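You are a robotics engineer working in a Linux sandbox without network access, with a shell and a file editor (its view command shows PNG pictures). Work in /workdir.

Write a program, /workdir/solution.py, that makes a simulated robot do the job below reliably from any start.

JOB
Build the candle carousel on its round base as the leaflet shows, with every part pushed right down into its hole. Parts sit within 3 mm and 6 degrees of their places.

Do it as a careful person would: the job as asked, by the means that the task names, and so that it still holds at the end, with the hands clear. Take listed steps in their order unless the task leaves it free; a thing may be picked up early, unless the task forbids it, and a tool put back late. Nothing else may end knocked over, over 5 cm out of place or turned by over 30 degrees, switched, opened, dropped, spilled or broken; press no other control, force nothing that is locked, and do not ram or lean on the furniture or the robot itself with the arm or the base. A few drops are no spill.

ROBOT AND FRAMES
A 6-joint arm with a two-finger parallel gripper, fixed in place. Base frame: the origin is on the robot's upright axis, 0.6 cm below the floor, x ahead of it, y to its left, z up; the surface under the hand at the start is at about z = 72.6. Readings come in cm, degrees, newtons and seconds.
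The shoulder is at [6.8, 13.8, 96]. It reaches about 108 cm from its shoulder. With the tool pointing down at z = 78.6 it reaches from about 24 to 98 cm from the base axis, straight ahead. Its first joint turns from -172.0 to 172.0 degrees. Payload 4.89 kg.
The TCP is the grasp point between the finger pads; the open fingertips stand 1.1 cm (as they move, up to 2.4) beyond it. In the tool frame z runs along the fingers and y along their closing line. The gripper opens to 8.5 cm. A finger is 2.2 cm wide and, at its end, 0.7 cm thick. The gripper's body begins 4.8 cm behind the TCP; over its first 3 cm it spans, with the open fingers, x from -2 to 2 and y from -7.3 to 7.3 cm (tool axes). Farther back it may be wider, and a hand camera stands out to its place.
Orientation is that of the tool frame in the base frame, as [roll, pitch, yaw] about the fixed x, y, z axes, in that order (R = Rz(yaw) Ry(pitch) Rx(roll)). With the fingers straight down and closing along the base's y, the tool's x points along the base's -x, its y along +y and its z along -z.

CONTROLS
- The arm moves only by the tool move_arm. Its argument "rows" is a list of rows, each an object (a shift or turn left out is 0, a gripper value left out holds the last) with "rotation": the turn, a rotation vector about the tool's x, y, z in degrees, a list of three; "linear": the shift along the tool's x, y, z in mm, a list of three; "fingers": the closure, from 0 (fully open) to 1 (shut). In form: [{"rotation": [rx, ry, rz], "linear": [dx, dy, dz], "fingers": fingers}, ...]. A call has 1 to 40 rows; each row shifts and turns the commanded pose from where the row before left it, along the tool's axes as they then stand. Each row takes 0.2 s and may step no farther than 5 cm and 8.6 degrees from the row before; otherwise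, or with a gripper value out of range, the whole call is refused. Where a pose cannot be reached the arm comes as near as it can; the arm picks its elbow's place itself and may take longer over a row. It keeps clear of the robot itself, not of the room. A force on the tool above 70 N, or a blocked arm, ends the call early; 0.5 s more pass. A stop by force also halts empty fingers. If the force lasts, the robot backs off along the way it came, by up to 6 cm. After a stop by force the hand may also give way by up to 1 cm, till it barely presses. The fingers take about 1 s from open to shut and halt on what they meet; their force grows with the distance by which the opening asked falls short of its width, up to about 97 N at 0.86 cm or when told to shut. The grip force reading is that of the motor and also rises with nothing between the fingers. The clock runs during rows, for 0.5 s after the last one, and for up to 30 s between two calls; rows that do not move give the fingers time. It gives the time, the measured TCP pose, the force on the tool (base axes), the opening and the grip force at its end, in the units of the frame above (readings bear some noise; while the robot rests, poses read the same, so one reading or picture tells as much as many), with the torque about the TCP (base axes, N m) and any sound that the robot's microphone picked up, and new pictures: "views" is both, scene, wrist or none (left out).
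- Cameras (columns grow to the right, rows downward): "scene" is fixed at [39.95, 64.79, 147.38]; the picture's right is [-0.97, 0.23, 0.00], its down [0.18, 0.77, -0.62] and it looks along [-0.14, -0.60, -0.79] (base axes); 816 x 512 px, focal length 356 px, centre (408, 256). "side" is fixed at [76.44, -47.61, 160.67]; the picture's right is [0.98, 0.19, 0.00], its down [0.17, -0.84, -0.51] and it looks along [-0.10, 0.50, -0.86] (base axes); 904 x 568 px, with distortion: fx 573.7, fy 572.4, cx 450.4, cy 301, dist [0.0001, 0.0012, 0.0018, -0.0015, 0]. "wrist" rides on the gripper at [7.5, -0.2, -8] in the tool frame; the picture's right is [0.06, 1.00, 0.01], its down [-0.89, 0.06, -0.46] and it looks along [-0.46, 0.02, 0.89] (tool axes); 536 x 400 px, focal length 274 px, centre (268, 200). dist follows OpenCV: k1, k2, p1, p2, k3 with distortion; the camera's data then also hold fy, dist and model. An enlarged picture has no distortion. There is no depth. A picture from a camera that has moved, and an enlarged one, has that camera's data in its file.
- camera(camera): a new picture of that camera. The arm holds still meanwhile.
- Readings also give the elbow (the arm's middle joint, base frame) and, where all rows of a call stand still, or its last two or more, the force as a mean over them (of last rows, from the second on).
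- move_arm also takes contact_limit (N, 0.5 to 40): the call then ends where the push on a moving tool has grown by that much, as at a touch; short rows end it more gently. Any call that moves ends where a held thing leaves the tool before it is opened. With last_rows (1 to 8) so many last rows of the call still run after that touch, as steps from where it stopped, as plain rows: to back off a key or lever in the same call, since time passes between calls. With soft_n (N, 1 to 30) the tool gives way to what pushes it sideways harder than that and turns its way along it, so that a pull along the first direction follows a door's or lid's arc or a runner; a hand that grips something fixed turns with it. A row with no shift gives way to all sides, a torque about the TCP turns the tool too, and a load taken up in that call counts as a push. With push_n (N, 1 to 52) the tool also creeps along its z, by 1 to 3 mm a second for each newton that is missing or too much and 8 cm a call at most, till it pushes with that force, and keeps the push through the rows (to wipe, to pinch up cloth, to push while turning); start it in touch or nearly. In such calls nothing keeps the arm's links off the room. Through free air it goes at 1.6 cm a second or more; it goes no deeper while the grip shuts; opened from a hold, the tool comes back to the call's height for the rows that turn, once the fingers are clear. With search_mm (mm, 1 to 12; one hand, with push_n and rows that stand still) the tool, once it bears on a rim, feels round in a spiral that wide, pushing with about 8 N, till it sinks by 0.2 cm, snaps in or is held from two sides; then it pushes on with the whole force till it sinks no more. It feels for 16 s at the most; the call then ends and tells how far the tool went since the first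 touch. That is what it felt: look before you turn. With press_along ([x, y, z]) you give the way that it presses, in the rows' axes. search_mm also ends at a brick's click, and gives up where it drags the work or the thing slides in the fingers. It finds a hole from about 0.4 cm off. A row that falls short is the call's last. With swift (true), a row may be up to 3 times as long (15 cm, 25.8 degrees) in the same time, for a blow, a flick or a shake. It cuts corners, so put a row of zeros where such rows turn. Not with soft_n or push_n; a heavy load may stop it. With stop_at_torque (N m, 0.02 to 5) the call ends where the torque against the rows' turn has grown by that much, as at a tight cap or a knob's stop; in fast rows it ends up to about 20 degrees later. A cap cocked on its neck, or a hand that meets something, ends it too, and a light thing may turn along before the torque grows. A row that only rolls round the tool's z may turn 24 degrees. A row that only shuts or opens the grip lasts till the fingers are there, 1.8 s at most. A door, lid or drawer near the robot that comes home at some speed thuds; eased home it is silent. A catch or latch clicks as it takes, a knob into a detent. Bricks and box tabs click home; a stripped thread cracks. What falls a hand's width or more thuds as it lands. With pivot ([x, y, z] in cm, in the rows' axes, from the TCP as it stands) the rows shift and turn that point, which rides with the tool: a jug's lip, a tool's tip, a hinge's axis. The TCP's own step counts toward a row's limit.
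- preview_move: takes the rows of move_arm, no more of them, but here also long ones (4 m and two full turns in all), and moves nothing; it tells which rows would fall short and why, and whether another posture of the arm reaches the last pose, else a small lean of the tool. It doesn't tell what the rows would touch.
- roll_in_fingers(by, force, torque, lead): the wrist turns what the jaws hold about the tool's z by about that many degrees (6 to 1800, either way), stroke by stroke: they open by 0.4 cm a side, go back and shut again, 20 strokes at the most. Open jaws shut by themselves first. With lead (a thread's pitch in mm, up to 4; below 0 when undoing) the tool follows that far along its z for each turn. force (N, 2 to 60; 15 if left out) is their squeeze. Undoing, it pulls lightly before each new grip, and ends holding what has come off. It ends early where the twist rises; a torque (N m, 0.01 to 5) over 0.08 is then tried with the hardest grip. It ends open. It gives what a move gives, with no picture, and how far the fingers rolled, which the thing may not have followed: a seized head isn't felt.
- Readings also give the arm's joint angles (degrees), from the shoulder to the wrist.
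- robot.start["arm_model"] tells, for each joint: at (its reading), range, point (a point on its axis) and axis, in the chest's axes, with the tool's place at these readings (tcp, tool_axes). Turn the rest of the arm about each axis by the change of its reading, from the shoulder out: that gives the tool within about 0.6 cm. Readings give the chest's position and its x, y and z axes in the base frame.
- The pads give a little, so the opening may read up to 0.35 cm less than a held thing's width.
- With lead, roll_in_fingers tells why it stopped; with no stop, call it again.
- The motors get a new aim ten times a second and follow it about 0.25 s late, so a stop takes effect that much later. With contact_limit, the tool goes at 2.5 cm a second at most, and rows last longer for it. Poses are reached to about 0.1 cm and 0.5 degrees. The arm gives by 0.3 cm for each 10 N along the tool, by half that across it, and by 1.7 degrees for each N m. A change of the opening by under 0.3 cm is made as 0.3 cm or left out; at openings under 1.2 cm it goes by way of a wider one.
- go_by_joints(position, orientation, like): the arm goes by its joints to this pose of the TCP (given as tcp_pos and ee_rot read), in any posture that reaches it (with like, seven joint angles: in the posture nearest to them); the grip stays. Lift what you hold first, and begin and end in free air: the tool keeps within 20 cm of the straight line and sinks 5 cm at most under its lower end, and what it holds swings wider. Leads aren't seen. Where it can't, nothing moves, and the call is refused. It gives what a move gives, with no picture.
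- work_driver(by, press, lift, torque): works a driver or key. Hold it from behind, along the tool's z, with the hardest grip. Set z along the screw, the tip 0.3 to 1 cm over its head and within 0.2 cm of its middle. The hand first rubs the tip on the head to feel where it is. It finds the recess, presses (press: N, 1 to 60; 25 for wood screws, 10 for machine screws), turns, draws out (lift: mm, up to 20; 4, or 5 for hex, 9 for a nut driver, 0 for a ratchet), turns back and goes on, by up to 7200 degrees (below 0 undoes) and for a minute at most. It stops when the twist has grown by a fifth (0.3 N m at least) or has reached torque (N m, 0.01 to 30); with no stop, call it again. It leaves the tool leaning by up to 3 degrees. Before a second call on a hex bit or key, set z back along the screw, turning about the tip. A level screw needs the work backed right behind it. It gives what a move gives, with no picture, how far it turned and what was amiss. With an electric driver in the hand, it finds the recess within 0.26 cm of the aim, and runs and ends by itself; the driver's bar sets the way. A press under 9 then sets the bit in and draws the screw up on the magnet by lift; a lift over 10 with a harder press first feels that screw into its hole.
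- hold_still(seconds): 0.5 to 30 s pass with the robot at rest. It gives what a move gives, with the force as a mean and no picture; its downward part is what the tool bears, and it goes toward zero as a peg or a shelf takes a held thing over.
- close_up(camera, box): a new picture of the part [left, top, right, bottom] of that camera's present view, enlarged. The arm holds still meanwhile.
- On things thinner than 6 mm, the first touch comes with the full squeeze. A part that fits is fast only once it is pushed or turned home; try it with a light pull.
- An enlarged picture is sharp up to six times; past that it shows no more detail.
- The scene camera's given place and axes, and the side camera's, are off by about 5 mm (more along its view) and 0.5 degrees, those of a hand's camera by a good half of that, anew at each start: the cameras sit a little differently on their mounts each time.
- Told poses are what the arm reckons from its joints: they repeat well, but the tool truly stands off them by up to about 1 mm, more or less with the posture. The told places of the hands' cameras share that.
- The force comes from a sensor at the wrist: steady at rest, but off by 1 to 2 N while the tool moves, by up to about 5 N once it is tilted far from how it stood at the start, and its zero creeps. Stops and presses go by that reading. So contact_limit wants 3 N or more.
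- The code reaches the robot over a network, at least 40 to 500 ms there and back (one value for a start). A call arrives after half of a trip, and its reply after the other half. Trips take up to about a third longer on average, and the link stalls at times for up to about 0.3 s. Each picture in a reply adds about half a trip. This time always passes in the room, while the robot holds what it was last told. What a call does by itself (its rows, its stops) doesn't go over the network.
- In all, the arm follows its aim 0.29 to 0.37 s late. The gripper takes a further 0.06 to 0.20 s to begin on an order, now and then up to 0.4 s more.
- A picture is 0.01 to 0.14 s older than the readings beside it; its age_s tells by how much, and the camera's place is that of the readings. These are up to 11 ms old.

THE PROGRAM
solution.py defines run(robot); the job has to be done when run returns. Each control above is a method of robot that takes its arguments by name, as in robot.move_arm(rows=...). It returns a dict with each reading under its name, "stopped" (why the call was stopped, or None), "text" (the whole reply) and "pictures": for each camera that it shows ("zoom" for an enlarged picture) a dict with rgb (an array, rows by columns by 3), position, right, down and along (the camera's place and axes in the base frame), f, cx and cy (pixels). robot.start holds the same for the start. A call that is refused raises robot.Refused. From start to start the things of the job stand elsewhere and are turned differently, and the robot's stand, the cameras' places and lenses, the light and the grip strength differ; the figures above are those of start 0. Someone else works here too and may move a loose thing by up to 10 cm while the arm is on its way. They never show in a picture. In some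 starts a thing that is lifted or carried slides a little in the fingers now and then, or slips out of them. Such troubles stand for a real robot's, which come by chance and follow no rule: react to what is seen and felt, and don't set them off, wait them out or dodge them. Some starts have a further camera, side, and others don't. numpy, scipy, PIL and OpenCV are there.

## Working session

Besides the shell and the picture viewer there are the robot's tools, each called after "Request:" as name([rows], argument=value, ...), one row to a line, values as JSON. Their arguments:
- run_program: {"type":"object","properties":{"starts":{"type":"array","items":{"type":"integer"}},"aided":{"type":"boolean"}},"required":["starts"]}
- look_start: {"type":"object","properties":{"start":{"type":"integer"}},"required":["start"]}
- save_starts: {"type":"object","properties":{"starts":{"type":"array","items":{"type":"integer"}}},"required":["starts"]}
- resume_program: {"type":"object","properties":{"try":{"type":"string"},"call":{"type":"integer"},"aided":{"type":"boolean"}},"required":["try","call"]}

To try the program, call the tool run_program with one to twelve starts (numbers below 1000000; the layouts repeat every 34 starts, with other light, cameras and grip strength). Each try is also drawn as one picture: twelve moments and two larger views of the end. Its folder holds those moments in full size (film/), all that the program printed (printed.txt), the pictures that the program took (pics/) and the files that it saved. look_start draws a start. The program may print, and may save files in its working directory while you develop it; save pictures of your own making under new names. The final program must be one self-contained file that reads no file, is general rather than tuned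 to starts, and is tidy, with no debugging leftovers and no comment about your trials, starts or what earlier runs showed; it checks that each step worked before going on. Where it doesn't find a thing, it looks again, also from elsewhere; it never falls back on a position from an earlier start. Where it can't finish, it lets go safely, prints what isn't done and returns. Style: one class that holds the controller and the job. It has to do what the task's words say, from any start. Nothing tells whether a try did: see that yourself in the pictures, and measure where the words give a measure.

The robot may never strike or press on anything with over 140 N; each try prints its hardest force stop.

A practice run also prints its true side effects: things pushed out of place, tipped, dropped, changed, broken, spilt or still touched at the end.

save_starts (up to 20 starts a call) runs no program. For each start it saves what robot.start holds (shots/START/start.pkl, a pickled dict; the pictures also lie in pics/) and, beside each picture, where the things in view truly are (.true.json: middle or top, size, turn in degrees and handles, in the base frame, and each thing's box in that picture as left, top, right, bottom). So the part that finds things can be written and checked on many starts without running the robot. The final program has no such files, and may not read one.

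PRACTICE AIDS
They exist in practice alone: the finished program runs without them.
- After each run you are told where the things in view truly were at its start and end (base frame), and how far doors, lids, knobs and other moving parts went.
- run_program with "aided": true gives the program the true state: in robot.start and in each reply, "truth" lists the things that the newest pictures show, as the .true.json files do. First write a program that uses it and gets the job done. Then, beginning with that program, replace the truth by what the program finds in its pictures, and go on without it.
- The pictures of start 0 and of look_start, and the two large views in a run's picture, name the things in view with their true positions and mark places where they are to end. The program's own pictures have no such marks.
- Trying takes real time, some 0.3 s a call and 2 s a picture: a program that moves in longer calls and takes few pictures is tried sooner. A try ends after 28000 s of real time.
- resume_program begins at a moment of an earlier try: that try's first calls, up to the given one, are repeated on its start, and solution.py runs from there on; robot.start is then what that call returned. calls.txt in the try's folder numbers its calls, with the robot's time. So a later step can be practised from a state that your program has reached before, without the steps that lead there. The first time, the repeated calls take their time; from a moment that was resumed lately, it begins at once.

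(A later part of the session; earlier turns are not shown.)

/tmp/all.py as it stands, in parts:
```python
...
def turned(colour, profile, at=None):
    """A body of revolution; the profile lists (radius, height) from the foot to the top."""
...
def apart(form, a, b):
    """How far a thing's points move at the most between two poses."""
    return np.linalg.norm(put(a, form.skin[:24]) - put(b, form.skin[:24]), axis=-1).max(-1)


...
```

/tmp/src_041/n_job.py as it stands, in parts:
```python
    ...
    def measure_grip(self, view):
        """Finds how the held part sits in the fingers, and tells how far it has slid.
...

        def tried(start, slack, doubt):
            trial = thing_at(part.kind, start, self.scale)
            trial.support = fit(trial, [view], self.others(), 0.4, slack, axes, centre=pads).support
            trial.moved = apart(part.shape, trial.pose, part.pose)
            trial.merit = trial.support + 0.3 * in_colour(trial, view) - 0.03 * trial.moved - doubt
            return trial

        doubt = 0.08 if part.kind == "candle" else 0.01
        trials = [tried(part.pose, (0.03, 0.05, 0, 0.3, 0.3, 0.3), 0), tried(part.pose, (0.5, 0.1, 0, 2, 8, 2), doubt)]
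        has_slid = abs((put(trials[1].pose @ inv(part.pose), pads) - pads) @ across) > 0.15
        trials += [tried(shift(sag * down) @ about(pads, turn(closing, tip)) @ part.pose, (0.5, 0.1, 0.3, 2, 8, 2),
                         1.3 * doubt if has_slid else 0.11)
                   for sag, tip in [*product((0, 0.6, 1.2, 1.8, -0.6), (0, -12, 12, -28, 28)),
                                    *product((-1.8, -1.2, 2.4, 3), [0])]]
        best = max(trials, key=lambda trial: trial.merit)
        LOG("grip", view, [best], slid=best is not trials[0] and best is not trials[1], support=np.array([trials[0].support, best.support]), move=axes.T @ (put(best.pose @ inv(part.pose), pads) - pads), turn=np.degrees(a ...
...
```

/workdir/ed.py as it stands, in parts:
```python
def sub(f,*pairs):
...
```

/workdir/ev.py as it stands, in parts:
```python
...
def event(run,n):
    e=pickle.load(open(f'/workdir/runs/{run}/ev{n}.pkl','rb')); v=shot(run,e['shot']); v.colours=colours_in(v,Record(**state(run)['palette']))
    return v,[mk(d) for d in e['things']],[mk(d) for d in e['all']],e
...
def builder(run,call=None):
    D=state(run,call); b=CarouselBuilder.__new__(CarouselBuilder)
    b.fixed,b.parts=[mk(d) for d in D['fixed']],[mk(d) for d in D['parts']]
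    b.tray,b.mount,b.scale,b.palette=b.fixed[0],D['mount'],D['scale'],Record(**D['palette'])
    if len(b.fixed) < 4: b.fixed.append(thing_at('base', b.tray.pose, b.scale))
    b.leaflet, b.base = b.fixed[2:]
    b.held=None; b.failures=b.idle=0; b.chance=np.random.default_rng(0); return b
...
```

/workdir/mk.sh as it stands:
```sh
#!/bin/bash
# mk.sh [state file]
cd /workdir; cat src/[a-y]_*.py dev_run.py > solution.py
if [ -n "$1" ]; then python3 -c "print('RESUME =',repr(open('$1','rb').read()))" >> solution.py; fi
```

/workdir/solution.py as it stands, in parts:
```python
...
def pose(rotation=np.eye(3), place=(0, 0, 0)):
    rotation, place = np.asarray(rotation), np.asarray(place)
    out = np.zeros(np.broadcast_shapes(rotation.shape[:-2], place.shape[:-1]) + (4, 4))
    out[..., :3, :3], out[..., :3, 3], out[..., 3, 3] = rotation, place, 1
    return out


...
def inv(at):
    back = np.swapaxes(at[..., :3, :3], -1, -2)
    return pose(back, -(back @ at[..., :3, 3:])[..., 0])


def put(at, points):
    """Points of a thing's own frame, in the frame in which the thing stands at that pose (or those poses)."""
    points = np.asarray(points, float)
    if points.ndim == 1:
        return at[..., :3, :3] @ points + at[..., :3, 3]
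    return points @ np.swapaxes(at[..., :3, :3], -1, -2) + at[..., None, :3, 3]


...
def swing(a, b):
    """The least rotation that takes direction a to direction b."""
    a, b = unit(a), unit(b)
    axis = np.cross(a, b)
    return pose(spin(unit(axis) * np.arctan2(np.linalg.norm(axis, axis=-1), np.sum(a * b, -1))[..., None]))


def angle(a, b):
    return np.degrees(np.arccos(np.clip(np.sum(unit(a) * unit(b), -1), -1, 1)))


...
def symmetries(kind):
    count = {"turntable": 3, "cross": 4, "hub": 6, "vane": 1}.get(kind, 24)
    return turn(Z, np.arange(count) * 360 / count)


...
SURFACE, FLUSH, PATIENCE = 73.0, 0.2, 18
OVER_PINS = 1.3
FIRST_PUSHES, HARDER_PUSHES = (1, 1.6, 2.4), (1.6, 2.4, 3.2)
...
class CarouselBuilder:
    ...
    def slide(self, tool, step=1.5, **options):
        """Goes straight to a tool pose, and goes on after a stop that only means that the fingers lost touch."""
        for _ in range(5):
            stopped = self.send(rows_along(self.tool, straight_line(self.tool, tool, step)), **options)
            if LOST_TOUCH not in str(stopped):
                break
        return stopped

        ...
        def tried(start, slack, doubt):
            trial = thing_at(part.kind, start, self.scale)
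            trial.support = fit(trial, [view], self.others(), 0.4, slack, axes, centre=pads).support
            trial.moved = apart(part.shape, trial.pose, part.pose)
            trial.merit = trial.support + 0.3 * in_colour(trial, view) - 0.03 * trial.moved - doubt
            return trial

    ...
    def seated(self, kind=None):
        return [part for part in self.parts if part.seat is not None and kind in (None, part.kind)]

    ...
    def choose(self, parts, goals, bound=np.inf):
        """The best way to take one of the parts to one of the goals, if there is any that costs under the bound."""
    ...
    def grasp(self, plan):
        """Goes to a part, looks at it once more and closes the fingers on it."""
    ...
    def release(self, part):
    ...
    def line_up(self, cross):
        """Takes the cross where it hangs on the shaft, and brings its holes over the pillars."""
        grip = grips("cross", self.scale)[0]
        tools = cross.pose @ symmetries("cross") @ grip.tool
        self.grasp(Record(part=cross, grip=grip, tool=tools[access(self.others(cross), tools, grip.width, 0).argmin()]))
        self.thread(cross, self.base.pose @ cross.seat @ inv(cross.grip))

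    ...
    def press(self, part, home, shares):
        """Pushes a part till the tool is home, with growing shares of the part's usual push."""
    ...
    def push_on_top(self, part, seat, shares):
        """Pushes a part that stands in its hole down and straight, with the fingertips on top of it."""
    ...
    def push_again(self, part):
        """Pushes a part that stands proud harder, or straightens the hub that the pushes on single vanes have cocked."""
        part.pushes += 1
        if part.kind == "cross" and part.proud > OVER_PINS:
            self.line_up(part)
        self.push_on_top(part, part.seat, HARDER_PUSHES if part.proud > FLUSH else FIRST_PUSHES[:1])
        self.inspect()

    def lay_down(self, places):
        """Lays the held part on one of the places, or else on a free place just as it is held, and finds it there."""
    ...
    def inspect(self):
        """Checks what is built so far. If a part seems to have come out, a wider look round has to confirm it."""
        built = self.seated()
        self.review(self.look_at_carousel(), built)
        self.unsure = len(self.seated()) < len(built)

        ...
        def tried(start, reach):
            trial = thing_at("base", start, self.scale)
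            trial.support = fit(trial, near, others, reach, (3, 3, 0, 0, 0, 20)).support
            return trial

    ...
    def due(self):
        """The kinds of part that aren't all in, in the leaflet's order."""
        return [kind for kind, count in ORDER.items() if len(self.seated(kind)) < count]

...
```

```bash
cd /workdir && cat ed.py && python3 - <<'E'
from ed import sub
sub('b','''turned("red", [(0.58, 0), (0.7, 0.15), (0.7, 7.22), (0.25, 8)]),
                      turned("white", [(0.06, 8), (0.06, 8.75)])''','''turned("red", [(0.6, 0), (0.695, 0.18), (0.69, 2.5), (0.6, 7.31), (0.235, 7.96)]),
                      turned("white", [(0.06, 7.96), (0.06, 8.66)])''')
E
cat > q75.py <<'E'
from ev import *
import base
def L(tag,view=None,things=(),**k): print(run,n,k['slid'],k['support'].round(2),k['move'].round(2),k['turn'].round(1))
base.LOG=L
for d in sorted(glob.glob('runs/042_*')):
    run=d[5:]; kind=None; prev=None; b=builder(run)
    for l in open(d+'/log.txt'):
        w=l.split()
        if l.startswith('=='): kind=w[1]
        elif kind=='candle' and len(w)>2:
            if w[2]=='grip' and prev=='shut':
                n=int(w[0]); v,th,al,e=event(run,n)
                t0=min((t for t in al if t.kind=='candle'),key=lambda t:apart(t.shape,t.pose,th[0].pose))
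                b.fixed,b.parts=al[:4],al[4:]; b.held=t0; b.tool=v.tool; b.gap=v.gap
                b.measure_grip(v)
            prev=w[2]
E
sed -i 's/doubt = 0.08 if part.kind == "candle" else 0.01/doubt = 0.01/' src/n_job.py;  OMP_NUM_THREADS=1 python3 q75.py
```

```text
def sub(f,*pairs):
    import glob
    f=glob.glob(f'/workdir/src/{f}*')[0] if len(f)<3 else f
    s=open(f).read()
    for a,b in zip(pairs[::2],pairs[1::2]):
        if isinstance(a,tuple):
            i=s.index(a[0]); j=s.index(a[1],i) if a[1] else len(s); s=s[:i]+b+s[j:]
        else:
            assert s.count(a)==1,(s.count(a),a); s=s.replace(a,b)
    open(f,'w').write(s)
042_start374 149 False [0.71 0.73] [-0.01  0.03 -0.  ] [ 0.2 -0.9 -0. ]
042_start374 160 False [0.69 0.7 ] [-0.05 -0.09 -0.  ] [-0.1 -0.9  0.1]
042_start374 172 False [0.74 0.74] [-0.03  0.    0.  ] [-0.  0.  0.]
042_start374 183 False [0.73 0.73] [-0.03  0.03 -0.  ] [ 0.   0.3 -0. ]
042_start4175 149 False [0.76 0.77] [-0.03  0.02 -0.  ] [-0.1 -0.6 -0.3]
042_start4175 160 False [0.75 0.75] [-0.    0.04  0.  ] [ 0.2  0.1 -0.3]
042_start4175 171 False [0.75 0.75] [-0.04  0.08  0.  ] [ 0.1 -0.1 -0.1]
042_start4175 182 False [0.68 0.72] [-0.1   0.01  0.  ] [0.1 0.5 0.1]
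042_start5004 147 False [0.71 0.71] [-0.03 -0.04 -0.  ] [-0.1 -0.2  0.2]
042_start5004 158 False [0.7 0.7] [-0.03  0.01 -0.  ] [ 0.1 -0.1 -0.1]
042_start5004 169 False [0.7  0.72] [-0.05  0.    0.  ] [ 0.3  1.2 -0.1]
042_start5004 181 False [0.68 0.72] [-0.09  0.01  0.  ] [ 0.4  1.  -0.2]
042_start5008 150 False [0.69 0.69] [-0.04 -0.01 -0.  ] [-0.  -0.2  0. ]
042_start5008 162 False [0.72 0.72] [-0.   -0.05  0.  ] [ 0.  -0.1 -0. ]
042_start5008 176 False [0.71 0.71] [-0.03 -0.06 -0.  ] [-0.1 -0.1  0.2]
042_start5008 189 False [0.72 0.72] [ 0.02 -0.02 -0.  ] [-0.1 -0.2  0.2]
042_start5022 190 False [0.74 0.75] [-0.03  0.1   0.  ] [-0.3 -0.6  0.6]
042_start5022 201 False [0.67 0.76] [-0.07 -0.    0.  ] [ 0.2 -1.4 -0.2]
042_start5022 212 False [0.76 0.78] [-0.08  0.02 -0.  ] [ 0.1 -0.7  0.1]
042_start5022 223 False [0.75 0.75] [-0.06  0.08 -0.  ] [ 0.2 -0.1 -0.4]
042_start5024 150 False [0.72 0.72] [-0.05  0.    0.  ] [ 0.  -0.3 -0.1]
042_start5024 163 False [0.72 0.72] [-0.05 -0.06 -0.  ] [-0.1 -0.2  0.1]
042_start5024 176 False [0.75 0.75] [-0.04 -0.01 -0.  ] [-0.   0.2  0.1]
042_start5024 188 False [0.75 0.75] [-0.04 -0.01  0.  ] [ 0.1  0.  -0.2]
042_start5026 146 False [0.7 0.7] [-0.05 -0.03  0.  ] [-0.1  0.1  0.1]
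042_start5026 157 False [0.69 0.73] [-0.11  0.09 -0.  ] [ 0.3  0.2 -0.3]
042_start5026 169 False [0.74 0.76] [-0.09  0.02 -0.  ] [-0.1  0.7 -0.5]
042_start5026 180 False [0.71 0.71] [-0.05 -0.    0.  ] [ 0.1  0.1 -0.1]
042_start5027 172 False [0.68 0.68] [-0.    0.03  0.  ] [ 0.   0.1 -0. ]
042_start5027 183 False [0.67 0.67] [-0.02 -0.    0.  ] [-0.   0.2  0.1]
042_start5027 194 False [0.63 0.63] [-0.02 -0.    0.  ] [-0.1 -0.1  0.1]
042_start5027 205 False [0.73 0.73] [-0.02 -0.01  0.  ] [-0.   0.1  0. ]
042_start784 158 False [0.73 0.73] [-0.03 -0.01  0.  ] [-0.  -0.1  0. ]
042_start784 169 False [0.76 0.76] [-0.02 -0.06 -0.  ] [-0.1 -0.2  0.1]
042_start784 180 False [0.71 0.76] [-0.13 -0.07  0.  ] [-0.2 -0.4  0.2]
042_start784 191 False [0.69 0.73] [-0.08 -0.06 -0.  ] [-0.1  1.5 -0. ]
```

```bash
cd /workdir && python3 - <<'E'
from ed import sub
sub('n','''        doubt = 0.01
        trials = [tried(part.pose, (0.03, 0.05, 0, 0.3, 0.3, 0.3), 0), tried(part.pose, (0.5, 0.1, 0, 2, 8, 2), doubt)]''',
'''        trials = [tried(part.pose, (0.03, 0.05, 0, 0.3, 0.3, 0.3), 0), tried(part.pose, (0.5, 0.1, 0, 2, 8, 2), 0.01)]''',
'1.3 * doubt if has_slid else 0.11','0.013 if has_slid else 0.11',
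('    def push_again(self, part):','    def lay_down(self'),'''    def amiss(self, part):
        """Whether a part in its hole stands proud or leans. The pushes on single vanes cock the hub till all are in."""
        allowed = {"candle": 2.5, "hub": np.inf if self.due() else 1.6}.get(part.kind, np.inf)
        return part.proud > FLUSH or angle(part.pose[:3, 2], Z) > allowed

    def put_right(self, part):
        part.pushes += 1
        if part.kind == "cross" and part.proud > OVER_PINS:
            self.line_up(part)
        if part.kind == "candle" and part.proud <= FLUSH:
            self.straighten(part)
        else:
            self.push_on_top(part, part.seat, HARDER_PUSHES if part.proud > FLUSH else FIRST_PUSHES[:1])
        self.inspect()

    def straighten(self, candle):
        """Takes a candle that leans in its cup, and sets it upright."""
        upright = pose((swing(candle.pose[:3, 2], Z) @ candle.pose)[:3, :3], put(self.base.pose, candle.seat[:3, 3]))
        plan = self.choose([candle], Record(poses=upright @ symmetries("candle"), seats=[], costs=np.zeros(1), rise=0))
        if plan:
            self.grasp(plan)
            home = upright @ inv(candle.grip)
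            self.slide(home, 0.1, contact_limit=10)
            self.press(candle, home, FIRST_PUSHES[:1])
            self.release(candle)

''',
('        amiss = [part for part in self.seated() if part.pushes < 3 and (','        if self.palette is None:'),'        amiss = [part for part in self.seated() if part.pushes < 3 and self.amiss(part)]\n',
'self.push_again(amiss[0])','self.put_right(amiss[0])')
E
./mk.sh runs/042_start374/state468.pkl; cat >> solution.py <<'E'
def EXP(b):
    b.ready=True
    for _ in range(2):
        am=[p for p in b.seated() if b.amiss(p)]
        print([(p.kind, angle(p.pose[:3,2],Z).round(1)) for p in b.seated()])
        if am: b.put_right(am[0])
E
```

```text
(no output)
```

Request:
resume_program(try="042_start374", call=468, aided=true)

```text
start 374: the program ran to its end; ended at 898 s after 25 calls; force stops 0; side effects: none; picture: runs/043_start374/film.png
truly, at the start (base frame, cm): carousel turntable middle [87.0, -4.5, 83.5], turned -84.0 degrees; small turned tree middle [57.7, -10.7, 76.4], turned -114.0 degrees; small turned tree middle [51.7, -7.4, 75.5], turned -85.0 degrees; small turned tree middle [59.4, 20.5, 76.4], turned 138.0 degrees; turned pillar middle [87.1, -14.4, 81.5], turned -59.0 degrees; turned pillar middle [92.3, -11.3, 81.5], turned 90.0 degrees; turned pillar middle [89.9, -19.0, 81.5], turned -59.0 degrees; turned pillar middle [95.1, -15.8, 81.5], turned 125.0 degrees; carousel cross middle [72.3, -22.8, 73.9], turned 36.0 degrees; thin candle middle [48.7, 10.1, 77.3], turned 103.0 degrees; thin candle middle [53.2, 12.9, 77.3], turned -16.0 degrees; thin candle middle [64.7, 22.5, 77.3], turned 4.0 degrees; thin candle middle [70.9, 23.7, 77.3], turned 76.0 degrees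; vane hub middle [63.9, -10.9, 75.5], turned 132.0 degrees; wooden vane middle [41.1, 14.1, 74.1], turned -75.0 degrees; wooden vane middle [37.0, 27.8, 74.4], turned 154.0 degrees
truly, at the end (base frame, cm): carousel turntable middle [69.7, 4.5, 84.0], turned -59.0 degrees; small turned tree middle [69.6, 7.5, 78.6], turned -103.0 degrees; small turned tree middle [67.0, 2.9, 78.6], turned -164.0 degrees; small turned tree middle [72.3, 3.0, 78.6], turned -28.0 degrees; turned pillar middle [76.0, 2.9, 81.5], turned -108.0 degrees; turned pillar middle [71.2, 10.9, 81.5], turned 74.0 degrees; turned pillar middle [68.1, -1.9, 81.5], turned -175.0 degrees; turned pillar middle [63.2, 6.0, 81.5], turned 117.0 degrees; carousel cross middle [69.7, 4.5, 88.2], turned 77.0 degrees; thin candle middle [77.1, 8.9, 79.1], turned 104.0 degrees; thin candle middle [62.2, -0.1, 79.1], turned -62.0 degrees; thin candle middle [74.2, -3.0, 79.1], turned -23.0 degrees; thin candle middle [65.1, 11.9, 79.1], turned -33.0 degrees; vane hub middle [63.9, -10.9, 75.5], turned 132.0 degrees; wooden vane middle [41.1, 14.0, 74.1], turned -76.0 degrees; wooden vane middle [37.0, 27.9, 74.4], turned 153.0 degrees
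[('turntable', np.float64(0.2)), ('candle', np.float64(0.4)), ('candle', np.float64(4.7)), ('candle', np.float64(0.5)), ('candle', np.float64(0.5)), ('cross', np.float64(1.3)), ('tree', np.float64(0.4)), ('tree', np.float64(0.5)), ('tree', np.float64(0.2)), ('pillar', np.float64(0.0)), ('pillar', np.float64(0.1)), ('pillar', np.float64(0.1)), ('pillar', np.float64(0.2))]
[('turntable', np.float64(0.3)), ('candle', np.float64(0.4)), ('candle', np.float64(0.3)), ('candle', np.float64(0.6)), ('candle', np.float64(1.2)), ('cross', np.float64(1.3)), ('tree', np.float64(0.4)), ('tree', np.float64(0.2)), ('tree', np.float64(0.3)), ('pillar', np.float64(0.0)), ('pillar', np.float64(0.1)), ('pillar', np.float64(0.1)), ('pillar', np.float64(0.2))]
```

```bash
cd /workdir && ./mk.sh && rm -rf /tmp/src_044 && cp -r src /tmp/src_044 && df -h /workdir | tail -1
```

```text
/dev/vda        252G   11G   71G  14% /
```

Request:
run_program(starts=[6019,6022,6023,6026,6027,6029,6030,6031,6032], aided=true)

```text
start 6019: the program ran to its end; ended at 2341 s after 1353 calls; force stops 0; side effects: none; picture: runs/044_start6019/film.png
truly, at the start (base frame, cm): carousel turntable middle [80.9, 5.2, 82.8], turned -173.0 degrees; small turned tree middle [48.5, 1.0, 75.7], turned -1.0 degrees; small turned tree middle [34.8, 14.4, 74.9], turned 172.0 degrees; small turned tree middle [54.2, 3.0, 75.7], turned -124.0 degrees; turned pillar middle [81.7, -4.7, 80.8], turned 71.0 degrees; turned pillar middle [86.6, -1.1, 80.8], turned 2.0 degrees; turned pillar middle [84.8, -9.1, 80.8], turned 74.0 degrees; turned pillar middle [89.8, -5.5, 80.8], turned -88.0 degrees; carousel cross middle [70.0, -13.3, 73.3], turned 94.0 degrees; thin candle middle [41.3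, 16.8, 76.7], turned 119.0 degrees; thin candle middle [45.6, 20.0, 76.7], turned -46.0 degrees; thin candle middle [58.2, 29.1, 76.7], turned -177.0 degrees; thin candle middle [62.5, 32.2, 76.7], turned 168.0 degrees; vane hub middle [57.5, -3.5, 74.8], turned 110.0 degrees; wooden vane middle [34.0, 25.2, 75.0], turned 126.0 degrees; wooden vane middle [38.6, 28.5, 75.0], turned 126.0 degrees
truly, at the end (base frame, cm): carousel turntable middle [62.7, 12.9, 83.4], turned -174.0 degrees; small turned tree middle [62.3, 15.9, 78.0], turned 68.0 degrees; small turned tree middle [60.2, 11.0, 78.0], turned -25.0 degrees; small turned tree middle [65.5, 11.6, 78.0], turned 174.0 degrees; turned pillar middle [63.7, 19.4, 80.8], turned -128.0 degrees; turned pillar middle [56.1, 13.9, 80.8], turned -22.0 degrees; turned pillar middle [69.1, 11.8, 80.8], turned 108.0 degrees; turned pillar middle [61.6, 6.4, 80.8], turned -178.0 degrees; carousel cross middle [62.7, 12.9, 87.4], turned 81.0 degrees; thin candle middle [55.6, 7.8, 78.4], turned -54.0 degrees; thin candle middle [57.6, 19.9, 78.4], turned 5.0 degrees; thin candle middle [69.7, 17.9, 78.4], turned 37.0 degrees; thin candle middle [67.7, 5.8, 78.4], turned 165.0 degrees; vane hub middle [62.7, 12.9, 93.5], turned 126.0 degrees; wooden vane middle [66.3, 7.9, 94.0], turned -54.0 degrees; wooden vane middle [60.2, 7.3, 94.0], turned -114.0 degrees
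there is no clear way to the turntable
a tree is missing
the candle isn't where it was
The carousel is built.

start 6022: the program ran to its end; ended at 1201 s after 705 calls; force stops 0; side effects: none; picture: runs/044_start6022/film.png
truly, at the start (base frame, cm): carousel turntable middle [77.4, 45.6, 82.2], turned 104.0 degrees; small turned tree middle [40.0, 53.6, 75.1], turned -84.0 degrees; small turned tree middle [63.8, 61.8, 75.1], turned -51.0 degrees; small turned tree middle [39.0, 34.4, 74.2], turned 72.0 degrees; turned pillar middle [80.9, 36.3, 80.2], turned -83.0 degrees; turned pillar middle [84.7, 41.1, 80.2], turned 108.0 degrees; turned pillar middle [85.1, 32.9, 80.2], turned -164.0 degrees; turned pillar middle [88.9, 37.8, 80.2], turned 140.0 degrees; carousel cross middle [70.0, 22.7, 72.6], turned 19.0 degrees; thin candle middle [34.4, 43.8, 76.0], turned 147.0 degrees; thin candle middle [39.2, 50.2, 76.0], turned -126.0 degrees; thin candle middle [48.9, 62.5, 76.0], turned 158.0 degrees; thin candle middle [52.2, 66.7, 76.0], turned -137.0 degrees; vane hub middle [59.1, 27.7, 74.2], turned 133.0 degrees; wooden vane middle [29.5, 41.7, 72.5], turned 110.0 degrees; wooden vane middle [22.6, 58.9, 73.9], turned -17.0 degrees
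truly, at the end (base frame, cm): carousel turntable middle [57.7, 48.1, 82.8], turned 83.0 degrees; small turned tree middle [60.8, 47.8, 77.3], turned 159.0 degrees; small turned tree middle [56.5, 51.0, 77.3], turned -71.0 degrees; small turned tree middle [55.8, 45.7, 77.3], turned -2.0 degrees; turned pillar middle [64.3, 48.9, 80.2], turned -110.0 degrees; turned pillar middle [56.9, 54.7, 80.2], turned 97.0 degrees; turned pillar middle [51.1, 47.3, 80.2], turned -168.0 degrees; turned pillar middle [58.5, 41.5, 80.2], turned -7.0 degrees; carousel cross middle [57.8, 48.1, 86.8], turned 7.0 degrees; thin candle middle [50.8, 53.6, 77.8], turned -178.0 degrees; thin candle middle [52.3, 41.2, 77.8], turned 160.0 degrees; thin candle middle [63.2, 55.1, 77.8], turned -30.0 degrees; thin candle middle [64.6, 42.7, 77.8], turned -152.0 degrees; vane hub middle [57.7, 48.1, 92.9], turned 144.0 degrees; wooden vane middle [52.1, 45.6, 93.4], turned -156.0 degrees; wooden vane middle [62.6, 44.5, 93.4], turned -36.0 degrees
The carousel is built.

start 6023: the program ran to its end; ended at 1606 s after 1000 calls; force stops 1, the hardest at 91 N; side effects: carousel post is still touched; picture: runs/044_start6023/film.png
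truly, at the start (base frame, cm): carousel turntable middle [78.7, 49.8, 84.0], turned 86.0 degrees; small turned tree middle [46.3, 56.7, 76.7], turned -95.0 degrees; small turned tree middle [42.5, 36.1, 75.8], turned -44.0 degrees; small turned tree middle [53.4, 27.7, 75.8], turned 15.0 degrees; turned pillar middle [82.7, 40.3, 82.0], turned 22.0 degrees; turned pillar middle [86.4, 45.4, 82.0], turned -46.0 degrees; turned pillar middle [87.1, 37.1, 82.0], turned 13.0 degrees; turned pillar middle [90.8, 42.2, 82.0], turned 143.0 degrees; carousel cross middle [74.2, 27.0, 74.2], turned 105.0 degrees; thin candle middle [36.4, 48.5, 77.7], turned 116.0 degrees; thin candle middle [42.2, 52.2, 77.7], turned -168.0 degrees; thin candle middle [49.0, 65.9, 77.7], turned 80.0 degrees; thin candle middle [52.2, 70.3, 77.7], turned 82.0 degrees; vane hub middle [59.0, 33.5, 75.8], turned 122.0 degrees; wooden vane middle [36.7, 41.0, 73.9], turned -31.0 degrees; wooden vane middle [28.6, 55.7, 74.4], turned 49.0 degrees
truly, at the end (base frame, cm): carousel turntable middle [58.5, 51.5, 84.6], turned 84.0 degrees; small turned tree middle [57.2, 54.5, 79.0], turned -63.0 degrees; small turned tree middle [56.7, 48.9, 79.0], turned 110.0 degrees; small turned tree middle [61.6, 51.2, 79.0], turned 109.0 degrees; turned pillar middle [57.4, 58.2, 82.0], turned 35.0 degrees; turned pillar middle [65.2, 52.6, 82.0], turned -104.0 degrees; turned pillar middle [51.8, 50.5, 82.0], turned 10.0 degrees; turned pillar middle [74.7, 24.1, 86.3], turned -24.0 degrees; carousel cross middle [67.6, 21.4, 81.7], turned -180.0 degrees; thin candle middle [36.4, 48.5, 77.7], turned 116.0 degrees; thin candle middle [42.2, 52.2, 77.7], turned -168.0 degrees; thin candle middle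 [49.0, 65.9, 77.7], turned 80.0 degrees; thin candle middle [52.2, 70.3, 77.7], turned 82.0 degrees; vane hub middle [59.1, 33.3, 75.8], turned 122.0 degrees; wooden vane middle [36.7, 41.0, 73.9], turned -31.0 degrees; wooden vane middle [28.6, 55.7, 74.4], turned 49.0 degrees
the hand met something
a pillar is missing
the arm didn't arrive (stopped in row 5: the held thing left the tool; the commanded pose is now the measured one)
the fingers didn't get the pillar
the pillar isn't where it was
the pillar isn't seen in the fingers
the pillar isn't where it was
the arm didn't arrive (stopped in row 40: the force on the tool passed its limit at 91 N (the readings are from after the stop); the commanded pose is now the measured one)
the arm didn't arrive (stopped in row 2: the force on the tool changed by as much as was asked; the commanded pose now lies on the row's line, as far along as the tool got)
the arm didn't arrive (stopped in row 1: the force on the tool changed by as much as was asked; the commanded pose now lies on the row's line, as far along as the tool got)
Not done: 1 x pillar not put in, 1 x cross not put in, 4 x candle not put in, 1 x hub not put in, 6 x vane not put in

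start 6026: the program ran to its end; ended at 1392 s after 710 calls; force stops 0; side effects: none; picture: runs/044_start6026/film.png
truly, at the start (base frame, cm): carousel turntable middle [69.6, 47.3, 81.5], turned 130.0 degrees; small turned tree middle [45.1, 24.9, 73.9], turned -92.0 degrees; small turned tree middle [13.9, 45.4, 73.9], turned 141.0 degrees; small turned tree middle [47.6, 29.1, 74.7], turned 97.0 degrees; turned pillar middle [73.9, 38.8, 79.6], turned -32.0 degrees; turned pillar middle [77.0, 43.8, 79.6], turned 7.0 degrees; turned pillar middle [78.2, 36.1, 79.6], turned 57.0 degrees; turned pillar middle [81.3, 41.1, 79.6], turned 171.0 degrees; carousel cross middle [65.2, 25.3, 72.4], turned 123.0 degrees; thin candle middle [32.8, 43.2, 75.6], turned 91.0 degrees; thin candle middle [33.1, 47.7, 75.6], turned -163.0 degrees; thin candle middle [40.9, 60.3, 75.6], turned 56.0 degrees; thin candle middle [43.6, 64.6, 75.6], turned -58.0 degrees; vane hub middle [38.1, 29.3, 73.0], turned -123.0 degrees; wooden vane middle [21.0, 48.1, 74.0], turned 148.0 degrees; wooden vane middle [37.0, 54.3, 72.6], turned -132.0 degrees
truly, at the end (base frame, cm): carousel turntable middle [50.7, 47.5, 82.0], turned -153.0 degrees; small turned tree middle [53.8, 47.3, 76.9], turned -47.0 degrees; small turned tree middle [49.1, 45.0, 76.9], turned 9.0 degrees; small turned tree middle [49.4, 50.1, 76.9], turned -92.0 degrees; turned pillar middle [56.9, 49.0, 79.6], turned -72.0 degrees; turned pillar middle [49.3, 53.7, 79.6], turned 9.0 degrees; turned pillar middle [44.6, 46.2, 79.6], turned 45.0 degrees; turned pillar middle [52.2, 41.4, 79.6], turned -149.0 degrees; carousel cross middle [50.8, 47.6, 85.9], turned 103.0 degrees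; thin candle middle [57.8, 43.1, 77.3], turned -68.0 degrees; thin candle middle [46.3, 40.5, 77.3], turned -28.0 degrees; thin candle middle [55.2, 54.6, 77.3], turned -122.0 degrees; thin candle middle [43.7, 52.0, 77.3], turned -24.0 degrees; vane hub middle [50.7, 47.5, 91.6], turned -91.0 degrees; wooden vane middle [45.6, 44.7, 92.1], turned -151.0 degrees; wooden vane middle [55.7, 44.4, 92.1], turned -31.0 degrees
The carousel is built.

start 6027: the program ran to its end; ended at 1703 s after 794 calls; force stops 0; side effects: none; picture: runs/044_start6027/film.png
truly, at the start (base frame, cm): carousel turntable middle [83.2, 32.7, 82.1], turned 104.0 degrees; small turned tree middle [37.2, 59.4, 74.5], turned 13.0 degrees; small turned tree middle [78.3, 43.7, 75.3], turned 146.0 degrees; small turned tree middle [40.2, 35.3, 75.3], turned 88.0 degrees; turned pillar middle [85.8, 23.6, 80.2], turned -123.0 degrees; turned pillar middle [89.8, 27.9, 80.2], turned 146.0 degrees; turned pillar middle [89.6, 20.2, 80.2], turned -173.0 degrees; turned pillar middle [93.5, 24.5, 80.2], turned -172.0 degrees; carousel cross middle [76.4, 12.4, 73.0], turned 168.0 degrees; thin candle middle [45.9, 33.9, 76.2], turned -41.0 degrees; thin candle middle [47.4, 39.8, 76.2], turned 28.0 degrees; thin candle middle [57.4, 50.7, 76.2], turned -142.0 degrees; thin candle middle [62.4, 52.6, 76.2], turned -106.0 degrees; vane hub middle [59.6, 16.6, 74.4], turned -134.0 degrees; wooden vane middle [26.1, 47.3, 73.4], turned 137.0 degrees; wooden vane middle [39.3, 46.4, 74.6], turned 137.0 degrees
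truly, at the end (base frame, cm): carousel turntable middle [64.8, 36.5, 82.6], turned 79.0 degrees; small turned tree middle [67.7, 35.9, 77.4], turned 19.0 degrees; small turned tree middle [63.8, 39.3, 77.4], turned 4.0 degrees; small turned tree middle [62.8, 34.2, 77.4], turned 0.0 degrees; turned pillar middle [64.5, 42.8, 80.2], turned -124.0 degrees; turned pillar middle [71.1, 36.8, 80.2], turned 70.0 degrees; turned pillar middle [58.5, 36.2, 80.2], turned -180.0 degrees; turned pillar middle [65.1, 30.2, 80.2], turned -128.0 degrees; carousel cross middle [64.8, 36.5, 86.5], turned -87.0 degrees; thin candle middle [58.6, 42.1, 77.9], turned -31.0 degrees; thin candle middle [59.2, 30.4, 77.9], turned -39.0 degrees; thin candle middle [71.0, 30.8, 77.9], turned -93.0 degrees; thin candle middle [70.4, 42.6, 77.9], turned -35.0 degrees; vane hub middle [64.7, 36.5, 92.2], turned -102.0 degrees; wooden vane middle [59.2, 34.7, 92.7], turned -162.0 degrees; wooden vane middle [69.1, 32.6, 92.7], turned -42.0 degrees
the cross isn't seen in the fingers
The carousel is built.

start 6029: the program ran to its end; ended at 1331 s after 808 calls; force stops 0; side effects: none; picture: runs/044_start6029/film.png
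truly, at the start (base frame, cm): carousel turntable middle [81.5, 24.4, 83.6], turned 74.0 degrees; small turned tree middle [72.5, 41.4, 76.5], turned -114.0 degrees; small turned tree middle [39.9, 28.4, 76.5], turned 133.0 degrees; small turned tree middle [45.4, 19.9, 76.5], turned 127.0 degrees; turned pillar middle [83.1, 14.4, 81.6], turned -50.0 degrees; turned pillar middle [87.8, 18.4, 81.6], turned -109.0 degrees; turned pillar middle [86.5, 10.3, 81.6], turned -50.0 degrees; turned pillar middle [91.3, 14.3, 81.6], turned 147.0 degrees; carousel cross middle [71.1, 6.2, 74.0], turned -167.0 degrees; thin candle middle [40.8, 33.3, 77.4], turned -61.0 degrees; thin candle middle [47.3, 35.4, 77.4], turned -42.0 degrees; thin candle middle [58.3, 44.2, 77.4], turned -39.0 degrees; thin candle middle [61.1, 50.3, 77.4], turned -150.0 degrees; vane hub middle [60.4, 10.4, 75.5], turned 162.0 degrees; wooden vane middle [30.3, 41.9, 74.7], turned 102.0 degrees; wooden vane middle [37.3, 44.8, 75.7], turned 130.0 degrees
truly, at the end (base frame, cm): carousel turntable middle [62.7, 30.9, 84.2], turned 71.0 degrees; small turned tree middle [65.7, 29.8, 78.7], turned -83.0 degrees; small turned tree middle [60.3, 28.8, 78.7], turned 45.0 degrees; small turned tree middle [62.1, 33.9, 78.7], turned 163.0 degrees; turned pillar middle [56.1, 31.4, 81.6], turned -21.0 degrees; turned pillar middle [69.3, 30.3, 81.6], turned -127.0 degrees; turned pillar middle [62.1, 24.2, 81.6], turned -160.0 degrees; turned pillar middle [63.3, 37.5, 81.6], turned 138.0 degrees; carousel cross middle [62.7, 30.9, 88.4], turned 175.0 degrees; thin candle middle [55.9, 25.1, 79.2], turned -153.0 degrees; thin candle middle [69.4, 36.5, 79.2], turned -144.0 degrees; thin candle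 middle [57.0, 37.6, 79.2], turned -99.0 degrees; thin candle middle [68.4, 24.0, 79.2], turned -33.0 degrees; vane hub middle [62.7, 30.9, 94.3], turned -170.0 degrees; wooden vane middle [64.8, 36.7, 94.8], turned 70.0 degrees; wooden vane middle [60.7, 25.1, 95.0], turned -110.0 degrees
the cross isn't seen in its hole
The carousel is built.

start 6030: the program ran to its end; ended at 1300 s after 750 calls; force stops 0; side effects: none; picture: runs/044_start6030/film.png
truly, at the start (base frame, cm): carousel turntable middle [83.9, 6.3, 83.5], turned -52.0 degrees; small turned tree middle [39.7, 12.6, 76.3], turned 74.0 degrees; small turned tree middle [50.6, -0.5, 76.3], turned 92.0 degrees; small turned tree middle [43.0, 6.2, 75.4], turned 59.0 degrees; turned pillar middle [85.2, -3.8, 81.5], turned 118.0 degrees; turned pillar middle [90.1, 0.1, 81.5], turned -79.0 degrees; turned pillar middle [88.6, -8.1, 81.5], turned 38.0 degrees; turned pillar middle [93.5, -4.2, 81.5], turned 16.0 degrees; carousel cross middle [70.5, -13.9, 73.8], turned 21.0 degrees; thin candle middle [40.2, 17.2, 77.2], turned -35.0 degrees; thin candle middle [47.3, 20.0, 77.2], turned -110.0 degrees; thin candle middle [57.5, 31.7, 77.2], turned -175.0 degrees; thin candle middle [64.1, 33.2, 77.2], turned 74.0 degrees; vane hub middle [57.9, -5.9, 75.3], turned -84.0 degrees; wooden vane middle [35.3, 24.8, 75.5], turned 128.0 degrees; wooden vane middle [39.8, 28.4, 75.5], turned 128.0 degrees
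truly, at the end (base frame, cm): carousel turntable middle [65.0, 13.5, 84.1], turned -51.0 degrees; small turned tree middle [62.5, 11.5, 78.6], turned -22.0 degrees; small turned tree middle [64.5, 16.6, 78.6], turned 147.0 degrees; small turned tree middle [68.0, 12.3, 78.6], turned -22.0 degrees; turned pillar middle [58.3, 14.2, 81.5], turned 143.0 degrees; turned pillar middle [65.9, 20.2, 81.5], turned -95.0 degrees; turned pillar middle [64.2, 6.7, 81.5], turned -49.0 degrees; turned pillar middle [71.8, 12.6, 81.5], turned -6.0 degrees; carousel cross middle [65.0, 13.5, 88.3], turned 83.0 degrees; thin candle middle [72.1, 18.9, 79.1], turned -44.0 degrees; thin candle middle [58.0, 7.9, 79.0], turned -166.0 degrees; thin candle middle [59.5, 20.5, 79.0], turned -8.0 degrees; thin candle middle [70.6, 6.4, 79.0], turned 51.0 degrees; vane hub middle [65.0, 13.5, 94.4], turned -52.0 degrees; wooden vane middle [58.8, 12.6, 94.9], turned -172.0 degrees; wooden vane middle [62.7, 7.7, 94.9], turned -112.0 degrees
The carousel is built.

start 6031: the program ran to its end; ended at 1238 s after 724 calls; force stops 0; side effects: none; picture: runs/044_start6031/film.png
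truly, at the start (base frame, cm): carousel turntable middle [77.2, 44.0, 83.0], turned -37.0 degrees; small turned tree middle [36.0, 35.0, 75.3], turned -52.0 degrees; small turned tree middle [43.3, 31.4, 75.3], turned 121.0 degrees; small turned tree middle [42.6, 50.8, 76.2], turned -163.0 degrees; turned pillar middle [80.8, 35.0, 81.1], turned 13.0 degrees; turned pillar middle [84.3, 39.8, 81.1], turned 4.0 degrees; turned pillar middle [83.6, 29.5, 80.8], turned 139.0 degrees; turned pillar middle [88.5, 36.7, 81.1], turned -153.0 degrees; carousel cross middle [70.1, 21.9, 73.8], turned 169.0 degrees; thin candle middle [39.0, 41.9, 77.1], turned -137.0 degrees; thin candle middle [39.4, 49.4, 77.1], turned 67.0 degrees; thin candle middle [49.4, 59.4, 77.1], turned -90.0 degrees; thin candle middle [52.5, 63.5, 77.1], turned -150.0 degrees; vane hub middle [58.0, 29.0, 75.3], turned -150.0 degrees; wooden vane middle [17.5, 51.1, 73.1], turned 98.0 degrees; wooden vane middle [31.5, 53.2, 75.4], turned 143.0 degrees
truly, at the end (base frame, cm): carousel turntable middle [58.2, 45.8, 83.6], turned -36.0 degrees; small turned tree middle [56.4, 43.4, 78.3], turned 42.0 degrees; small turned tree middle [56.9, 48.5, 78.3], turned 156.0 degrees; small turned tree middle [61.2, 45.4, 78.3], turned -165.0 degrees; turned pillar middle [57.3, 52.1, 81.1], turned 151.0 degrees; turned pillar middle [51.9, 44.9, 81.1], turned 34.0 degrees; turned pillar middle [64.5, 46.7, 81.1], turned 175.0 degrees; turned pillar middle [59.1, 39.5, 81.1], turned -107.0 degrees; carousel cross middle [58.2, 45.8, 87.5], turned -172.0 degrees; thin candle middle [51.4, 50.8, 78.7], turned -121.0 degrees; thin candle middle [64.9, 40.8, 78.7], turned 68.0 degrees; thin candle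 middle [63.2, 52.6, 78.7], turned -110.0 degrees; thin candle middle [53.2, 39.0, 78.7], turned -75.0 degrees; vane hub middle [58.2, 45.8, 93.3], turned -157.0 degrees; wooden vane middle [57.5, 39.9, 93.8], turned -97.0 degrees; wooden vane middle [63.7, 48.0, 93.8], turned 23.0 degrees
The carousel is built.

start 6032: the program ran to its end; ended at 1200 s after 689 calls; force stops 0; side effects: none; picture: runs/044_start6032/film.png
truly, at the start (base frame, cm): carousel turntable middle [92.4, 21.8, 83.0], turned -45.0 degrees; small turned tree middle [48.6, 21.7, 75.3], turned 104.0 degrees; small turned tree middle [43.2, 25.4, 75.3], turned 170.0 degrees; small turned tree middle [57.8, 10.8, 75.3], turned -79.0 degrees; turned pillar middle [94.8, 12.4, 81.0], turned -161.0 degrees; turned pillar middle [99.0, 16.6, 81.0], turned 83.0 degrees; turned pillar middle [98.5, 8.7, 81.0], turned 147.0 degrees; turned pillar middle [102.7, 12.9, 81.0], turned -92.0 degrees; carousel cross middle [83.3, 0.6, 73.7], turned -54.0 degrees; thin candle middle [52.1, 29.3, 77.0], turned 64.0 degrees; thin candle middle [56.4, 30.4, 77.0], turned -29.0 degrees; thin candle middle [67.8, 38.7, 77.0], turned 126.0 degrees; thin candle middle [72.7, 43.0, 77.0], turned -25.0 degrees; vane hub middle [70.3, 6.6, 75.2], turned -157.0 degrees; wooden vane middle [44.5, 33.6, 75.3], turned 135.0 degrees; wooden vane middle [48.3, 37.4, 75.3], turned 135.0 degrees
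truly, at the end (base frame, cm): carousel turntable middle [73.8, 26.3, 83.5], turned -44.0 degrees; small turned tree middle [71.7, 24.2, 78.3], turned 9.0 degrees; small turned tree middle [76.8, 25.6, 78.3], turned 70.0 degrees; small turned tree middle [73.0, 29.2, 78.3], turned -45.0 degrees; turned pillar middle [73.8, 32.8, 81.0], turned -165.0 degrees; turned pillar middle [80.2, 26.3, 81.0], turned 153.0 degrees; turned pillar middle [73.9, 19.9, 81.0], turned -169.0 degrees; turned pillar middle [67.4, 26.3, 81.1], turned -45.0 degrees; carousel cross middle [73.8, 26.3, 87.5], turned 0.0 degrees; thin candle middle [67.9, 20.3, 78.7], turned 4.0 degrees; thin candle middle [67.9, 32.3, 78.7], turned 171.0 degrees; thin candle middle [79.8, 32.3, 78.7], turned 60.0 degrees; thin candle middle [79.9, 20.4, 78.7], turned -53.0 degrees; vane hub middle [73.8, 26.3, 93.3], turned -164.0 degrees; wooden vane middle [75.2, 32.1, 93.8], turned 76.0 degrees; wooden vane middle [79.5, 27.9, 93.9], turned 16.0 degrees
The carousel is built.
```

```bash
cd /workdir; python3 lg.py 044_start6023 | cut -c1-330; echo; python3 lg.py 044_start6019 | cut -c1-200; for d in runs/044_*; do tail -1 $d/log.txt; done
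```

```text
# 044_start6023
turn0 c1
turn0 c77 #1 t29 $3.5 4 c103 laid parts=20 moved=0.39
turn0 c103
turn0 c103 #5 t30 $0.7 d-1.30 p0.02/11 s0.86 #18 SORT n1 
tree0 c140 #19 t20 $1.8 d-0.70 p-0.06/6 p-0.06/8 s0.72
tree1 c164 #31 t20 $1.6 d-0.70 p-0.12/9 p-0.12/10 s0.65
tree2 c190 #44 t19 $1.8 d-0.70 p-0.03/7 s0.70 #61 SORT n4 
pill0 c226 #62 t20 $0.3 d-1.25 p0.04/14 s0.67
pill1 c249 #73 t20 $0.3 d-1.24 p0.06/15 s0.64
pill2 c271 #84 t20 $0.3 d-1.24 p0.06/14 s0.68
pill3 c295 #95 t20 $0.3 d-1.24 p0.05/15 s0.71 #115 SORT n8 
cros0 c330 #116 t0 $0.9 d-0.53 p4.87/5 p1.96/4 p0.08/6 SLID#129[0.0, -0.04, 0.15] 131 c364 NOTE top=0.90 down=-0.08 132 c367 TROUBLE what=the hand met something
cros0 c367 low:tree0.29 low:pillar0.07 low:cross0.07 low:candle0.31 low:candle0.18 low:candle0.36 low:vane0.36 #154 SORT n7  parts=17
pill3 c433 155 c433 TROUBLE what=a pillar is missing
pill3 c433 156 c514 NOTE stopped=stopped in row 5: the held thing left the tool; the commanded pose is now the measured o 157 c514 TROUBLE what=the arm didn't arrive (stopped in row 5: the held thing left the tool; the commanded pos
pill3 c514 #176 SORT n7  parts=19
pill3 c602 #177 t46 $5.7 178 c608 TROUBLE what=the fingers didn't get the pillar
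pill3 c608 low:pillar0.37 #199 SORT n7 
pill3 c696 #200 t17 $12.0 203 c723 laid parts=20 moved=3.05
pill3 c723 #204 t28 $5.9 205 c727 TROUBLE what=the pillar isn't where it was
pill3 c727 low:pillar0.06 low:cross0.04 #227 SORT n7 
pill3 c793 #228 t22 $14.7 231 c803 TROUBLE what=the pillar isn't seen in the fingers
pill3 c803 232 c821 laid parts=20 moved=2.65
pill3 c821 low:cross0.05 #254 SORT n7 
pill3 c887 #255 t27 $13.2 258 c913 laid parts=20 moved=2.79
pill3 c913 #259 t29 $6.1 260 c917 TROUBLE what=the pillar isn't where it was
pill3 c917 low:pillar0.27 low:cross0.04 #282 SORT n7 
pill3 c983 #283 t30 $18.4 286 c995 NOTE stopped=stopped in row 40: the force on the tool passed its limit at 91 N (the readings are from 287 c995 TROUBLE what=the arm didn't arrive (stopped in row 40: the force on the tool passed its limit at 91 N
pill3 c995 288 c998 TROUBLE what=the arm didn't arrive (stopped in row 2: the force on the tool changed by as much as was
None7 c1000 parts 20 real 2422 cpu 719

# 044_start6019
turn0 c1
turn0 c77 #1 t8 $4.7 skew25.00 4 c103 laid parts=20 moved=2.42
turn0 c103
turn0 c103 5 c104 TROUBLE what=there is no clear way to the turntable
turn0 c104 6 c153 PREVIEW text=would fall short: row 10 (row 10: the arm would meet the robot's body; short by 1.0 cm and 7 c154 PREVIEW text=would fall short: row 11 (row 11: the arm would meet the r
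turn0 c173 #31 t13 $0.7 d-1.27 p0.01/10 s0.68 low:base0.37 #44 SORT n1 
tree0 c207 #45 t19 $1.8 d-0.72 p-0.06/7 s0.65
tree1 c230 #56 t20 $1.9 d-0.68 p-0.08/6 p-0.08/8 s0.62
tree2 c254 #68 t21 $2.4 d-0.75 p-0.14/7 p-0.14/8 s0.63 low:tree0.35 #85 SORT n4 
pill0 c292 #86 t20 $0.3 d-1.19 p0.08/13 s0.56
pill1 c314 #97 t20 $0.3 d-1.21 p0.05/13 s0.50
pill2 c337 #108 t20 $0.3 d-1.22 p-0.03/14 p-0.04/16 s0.52
pill3 c360 #120 t20 $0.3 d-1.18 p0.08/13 s0.49 132 c394 NOTE stayed=0.42 moved=0.43 by=0.46 low:tree0.33 #141 SORT n7 
tree2 c394 low:tree0.08 #163 SORT n8 
cros0 c460 #164 t0 $1.6 d-0.29 p4.73/6 p2.07/6 p0.22/10 179 c493 NOTE move=[-0.09 -0.01 -0.00] turn=[0.37 -0.30 -0.40] 180 c494 NOTE top=0.82 down=0.15 p0.15/21 p0.14/35 p0.15/49 s0.57 low:tree0.33 lo
tree2 c519 199 c585 NOTE stayed=0.53 moved=0.52 by=0.40 low:tree0.09 #220 SORT n9 
cand0 c585 #221 t20 $0.3 d-0.69 p0.13/7 p0.13/14 p0.13/23 p-1.72/18 SLID#233[-1.66, -0.04, -0.83] s0.50
cand1 c611 #236 t19 $0.3 d-0.53 d-1.42 p-0.01/12 p-0.01/15 s0.53
cand2 c637 #249 t20 $0.3 d-0.59 d-1.31 p0.18/13 p0.14/23 p-1.34/20 SLID#261[-1.36, 0.02, -0.7] s0.55
cand3 c663 #264 t20 $0.5 d-0.83 p0.03/9 p0.03/16 s0.57 low:base0.35 low:tree0.35 #290 SORT n13 ca0.14 tr-0.14
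hub0 c701 #291 t18 $0.3 p0.05/12 low:base0.34 296 c726 NOTE stayed=0.47 moved=0.47 by=0.16 low:tree0.35 low:tree0.32 low:pillar0.33 #310 SORT n13 ca0.40 pi-0.14
hub0 c726 #311 t10 $0.4 p0.06/13 low:base0.34 low:tree0.36 low:tree0.32 low:pillar0.35 #329 SORT n11 ca0.14
tree2 c750 331 c816 NOTE stayed=0.54 moved=0.55 by=0.15 low:tree0.09 #352 SORT n13 ca0.14
hub0 c816 #353 t0 $0.4 d-1.74 p-0.05/11 s0.66 low:base0.37 365 c852 NOTE stayed=0.49 moved=0.50 by=0.33 low:tree0.37 low:tree0.32 #380 SORT n14 ca0.14 ca0.32 pi0.16
vane0 c852 #381 t8 $0.4 p0.10/13 low:base0.34 low:tree0.37 low:tree0.31 low:pillar0.35 #400 SORT n13 ca0.23
tree2 c876 low:base0.36 low:tree0.07 low:pillar0.36 #422 SORT n12 pi0.14 parts=19
tree2 c942 423 c942 TROUBLE what=a tree is missing
tree2 c942 424 c991 PREVIEW text=would fall short: row 10 (row 10: the arm would meet the robot's body; short by 1.2 cm a 425 c992 PREVIEW text=would fall short: row 11 (row 11: the arm would meet the
tree2 c1035 #448 t19 $0.8 449 c1040 TROUBLE what=the candle isn't where it was
tree2 c1040 low:base0.37 low:tree0.37 #470 SORT n14 ca0.15 pi0.15
vane0 c1130 #471 t30 $3.7 d-1.36 p-0.13/6 s0.65
vane1 c1153 #482 t4 $2.9 d-1.43 p-0.20/5 s0.65
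vane2 c1175 #493 t3 $3.2 d-1.35 p-0.25/4 s0.63
vane3 c1197 #504 t4 $3.4 d-1.38 p-0.18/5 p-0.19/6 s0.54
vane4 c1222 #516 t3 $3.8 d-1.37 p-0.14/5 s0.65
vane5 c1248 #527 t40 $7.6 d-1.22 p0.04/5 s0.76 low:base0.34 low:tree0.32 #559 SORT n19 ca0.23
tree2 c1284 low:tree0.08 low:pillar0.37 #581 SORT n20 ca0.18
None20 c1350 parts 20 real 3156 cpu 815
None20 c1353 parts 20 real 3171 cpu 815
TRUTH tu0 tr0 tr0 tr0 pi0 pi0 pi0 pi0 cr0 ca0 ca0 ca0 ca0 hu0 va3 va3
TRUTH tu0 tr0 tr0 tr0 pi0 pi0 pi0 pi0 cr0 ca0 ca0 ca1 ca1 hu1 va4 va3
TRUTH tu0 tr0 tr0 tr0 pi0 pi0 pi0 pi73 cr84 ca0 ca0 ca0 ca0 hu0 va30 va31
TRUTH tu0 tr0 tr0 tr0 pi0 pi0 pi0 pi0 cr0 ca1 ca0 ca0 ca0 hu1 va4 va3
TRUTH tu0 tr0 tr0 tr0 pi0 pi0 pi0 pi0 cr0 ca0 ca0 ca1 ca0 hu0 va3 va3
TRUTH tu0 tr0 tr0 tr0 pi0 pi0 pi0 pi0 cr1 ca0 ca0 ca0 ca1 hu1 va4 va3
TRUTH tu0 tr0 tr0 tr0 pi0 pi0 pi0 pi0 cr0 ca1 ca1 ca0 ca0 hu0 va4 va3
TRUTH tu0 tr0 tr0 tr0 pi0 pi0 pi0 pi0 cr0 ca0 ca0 ca1 ca0 hu0 va3 va4
TRUTH tu0 tr0 tr0 tr0 pi0 pi0 pi0 pi0 cr0 ca0 ca0 ca0 ca0 hu1 va3 va3
```

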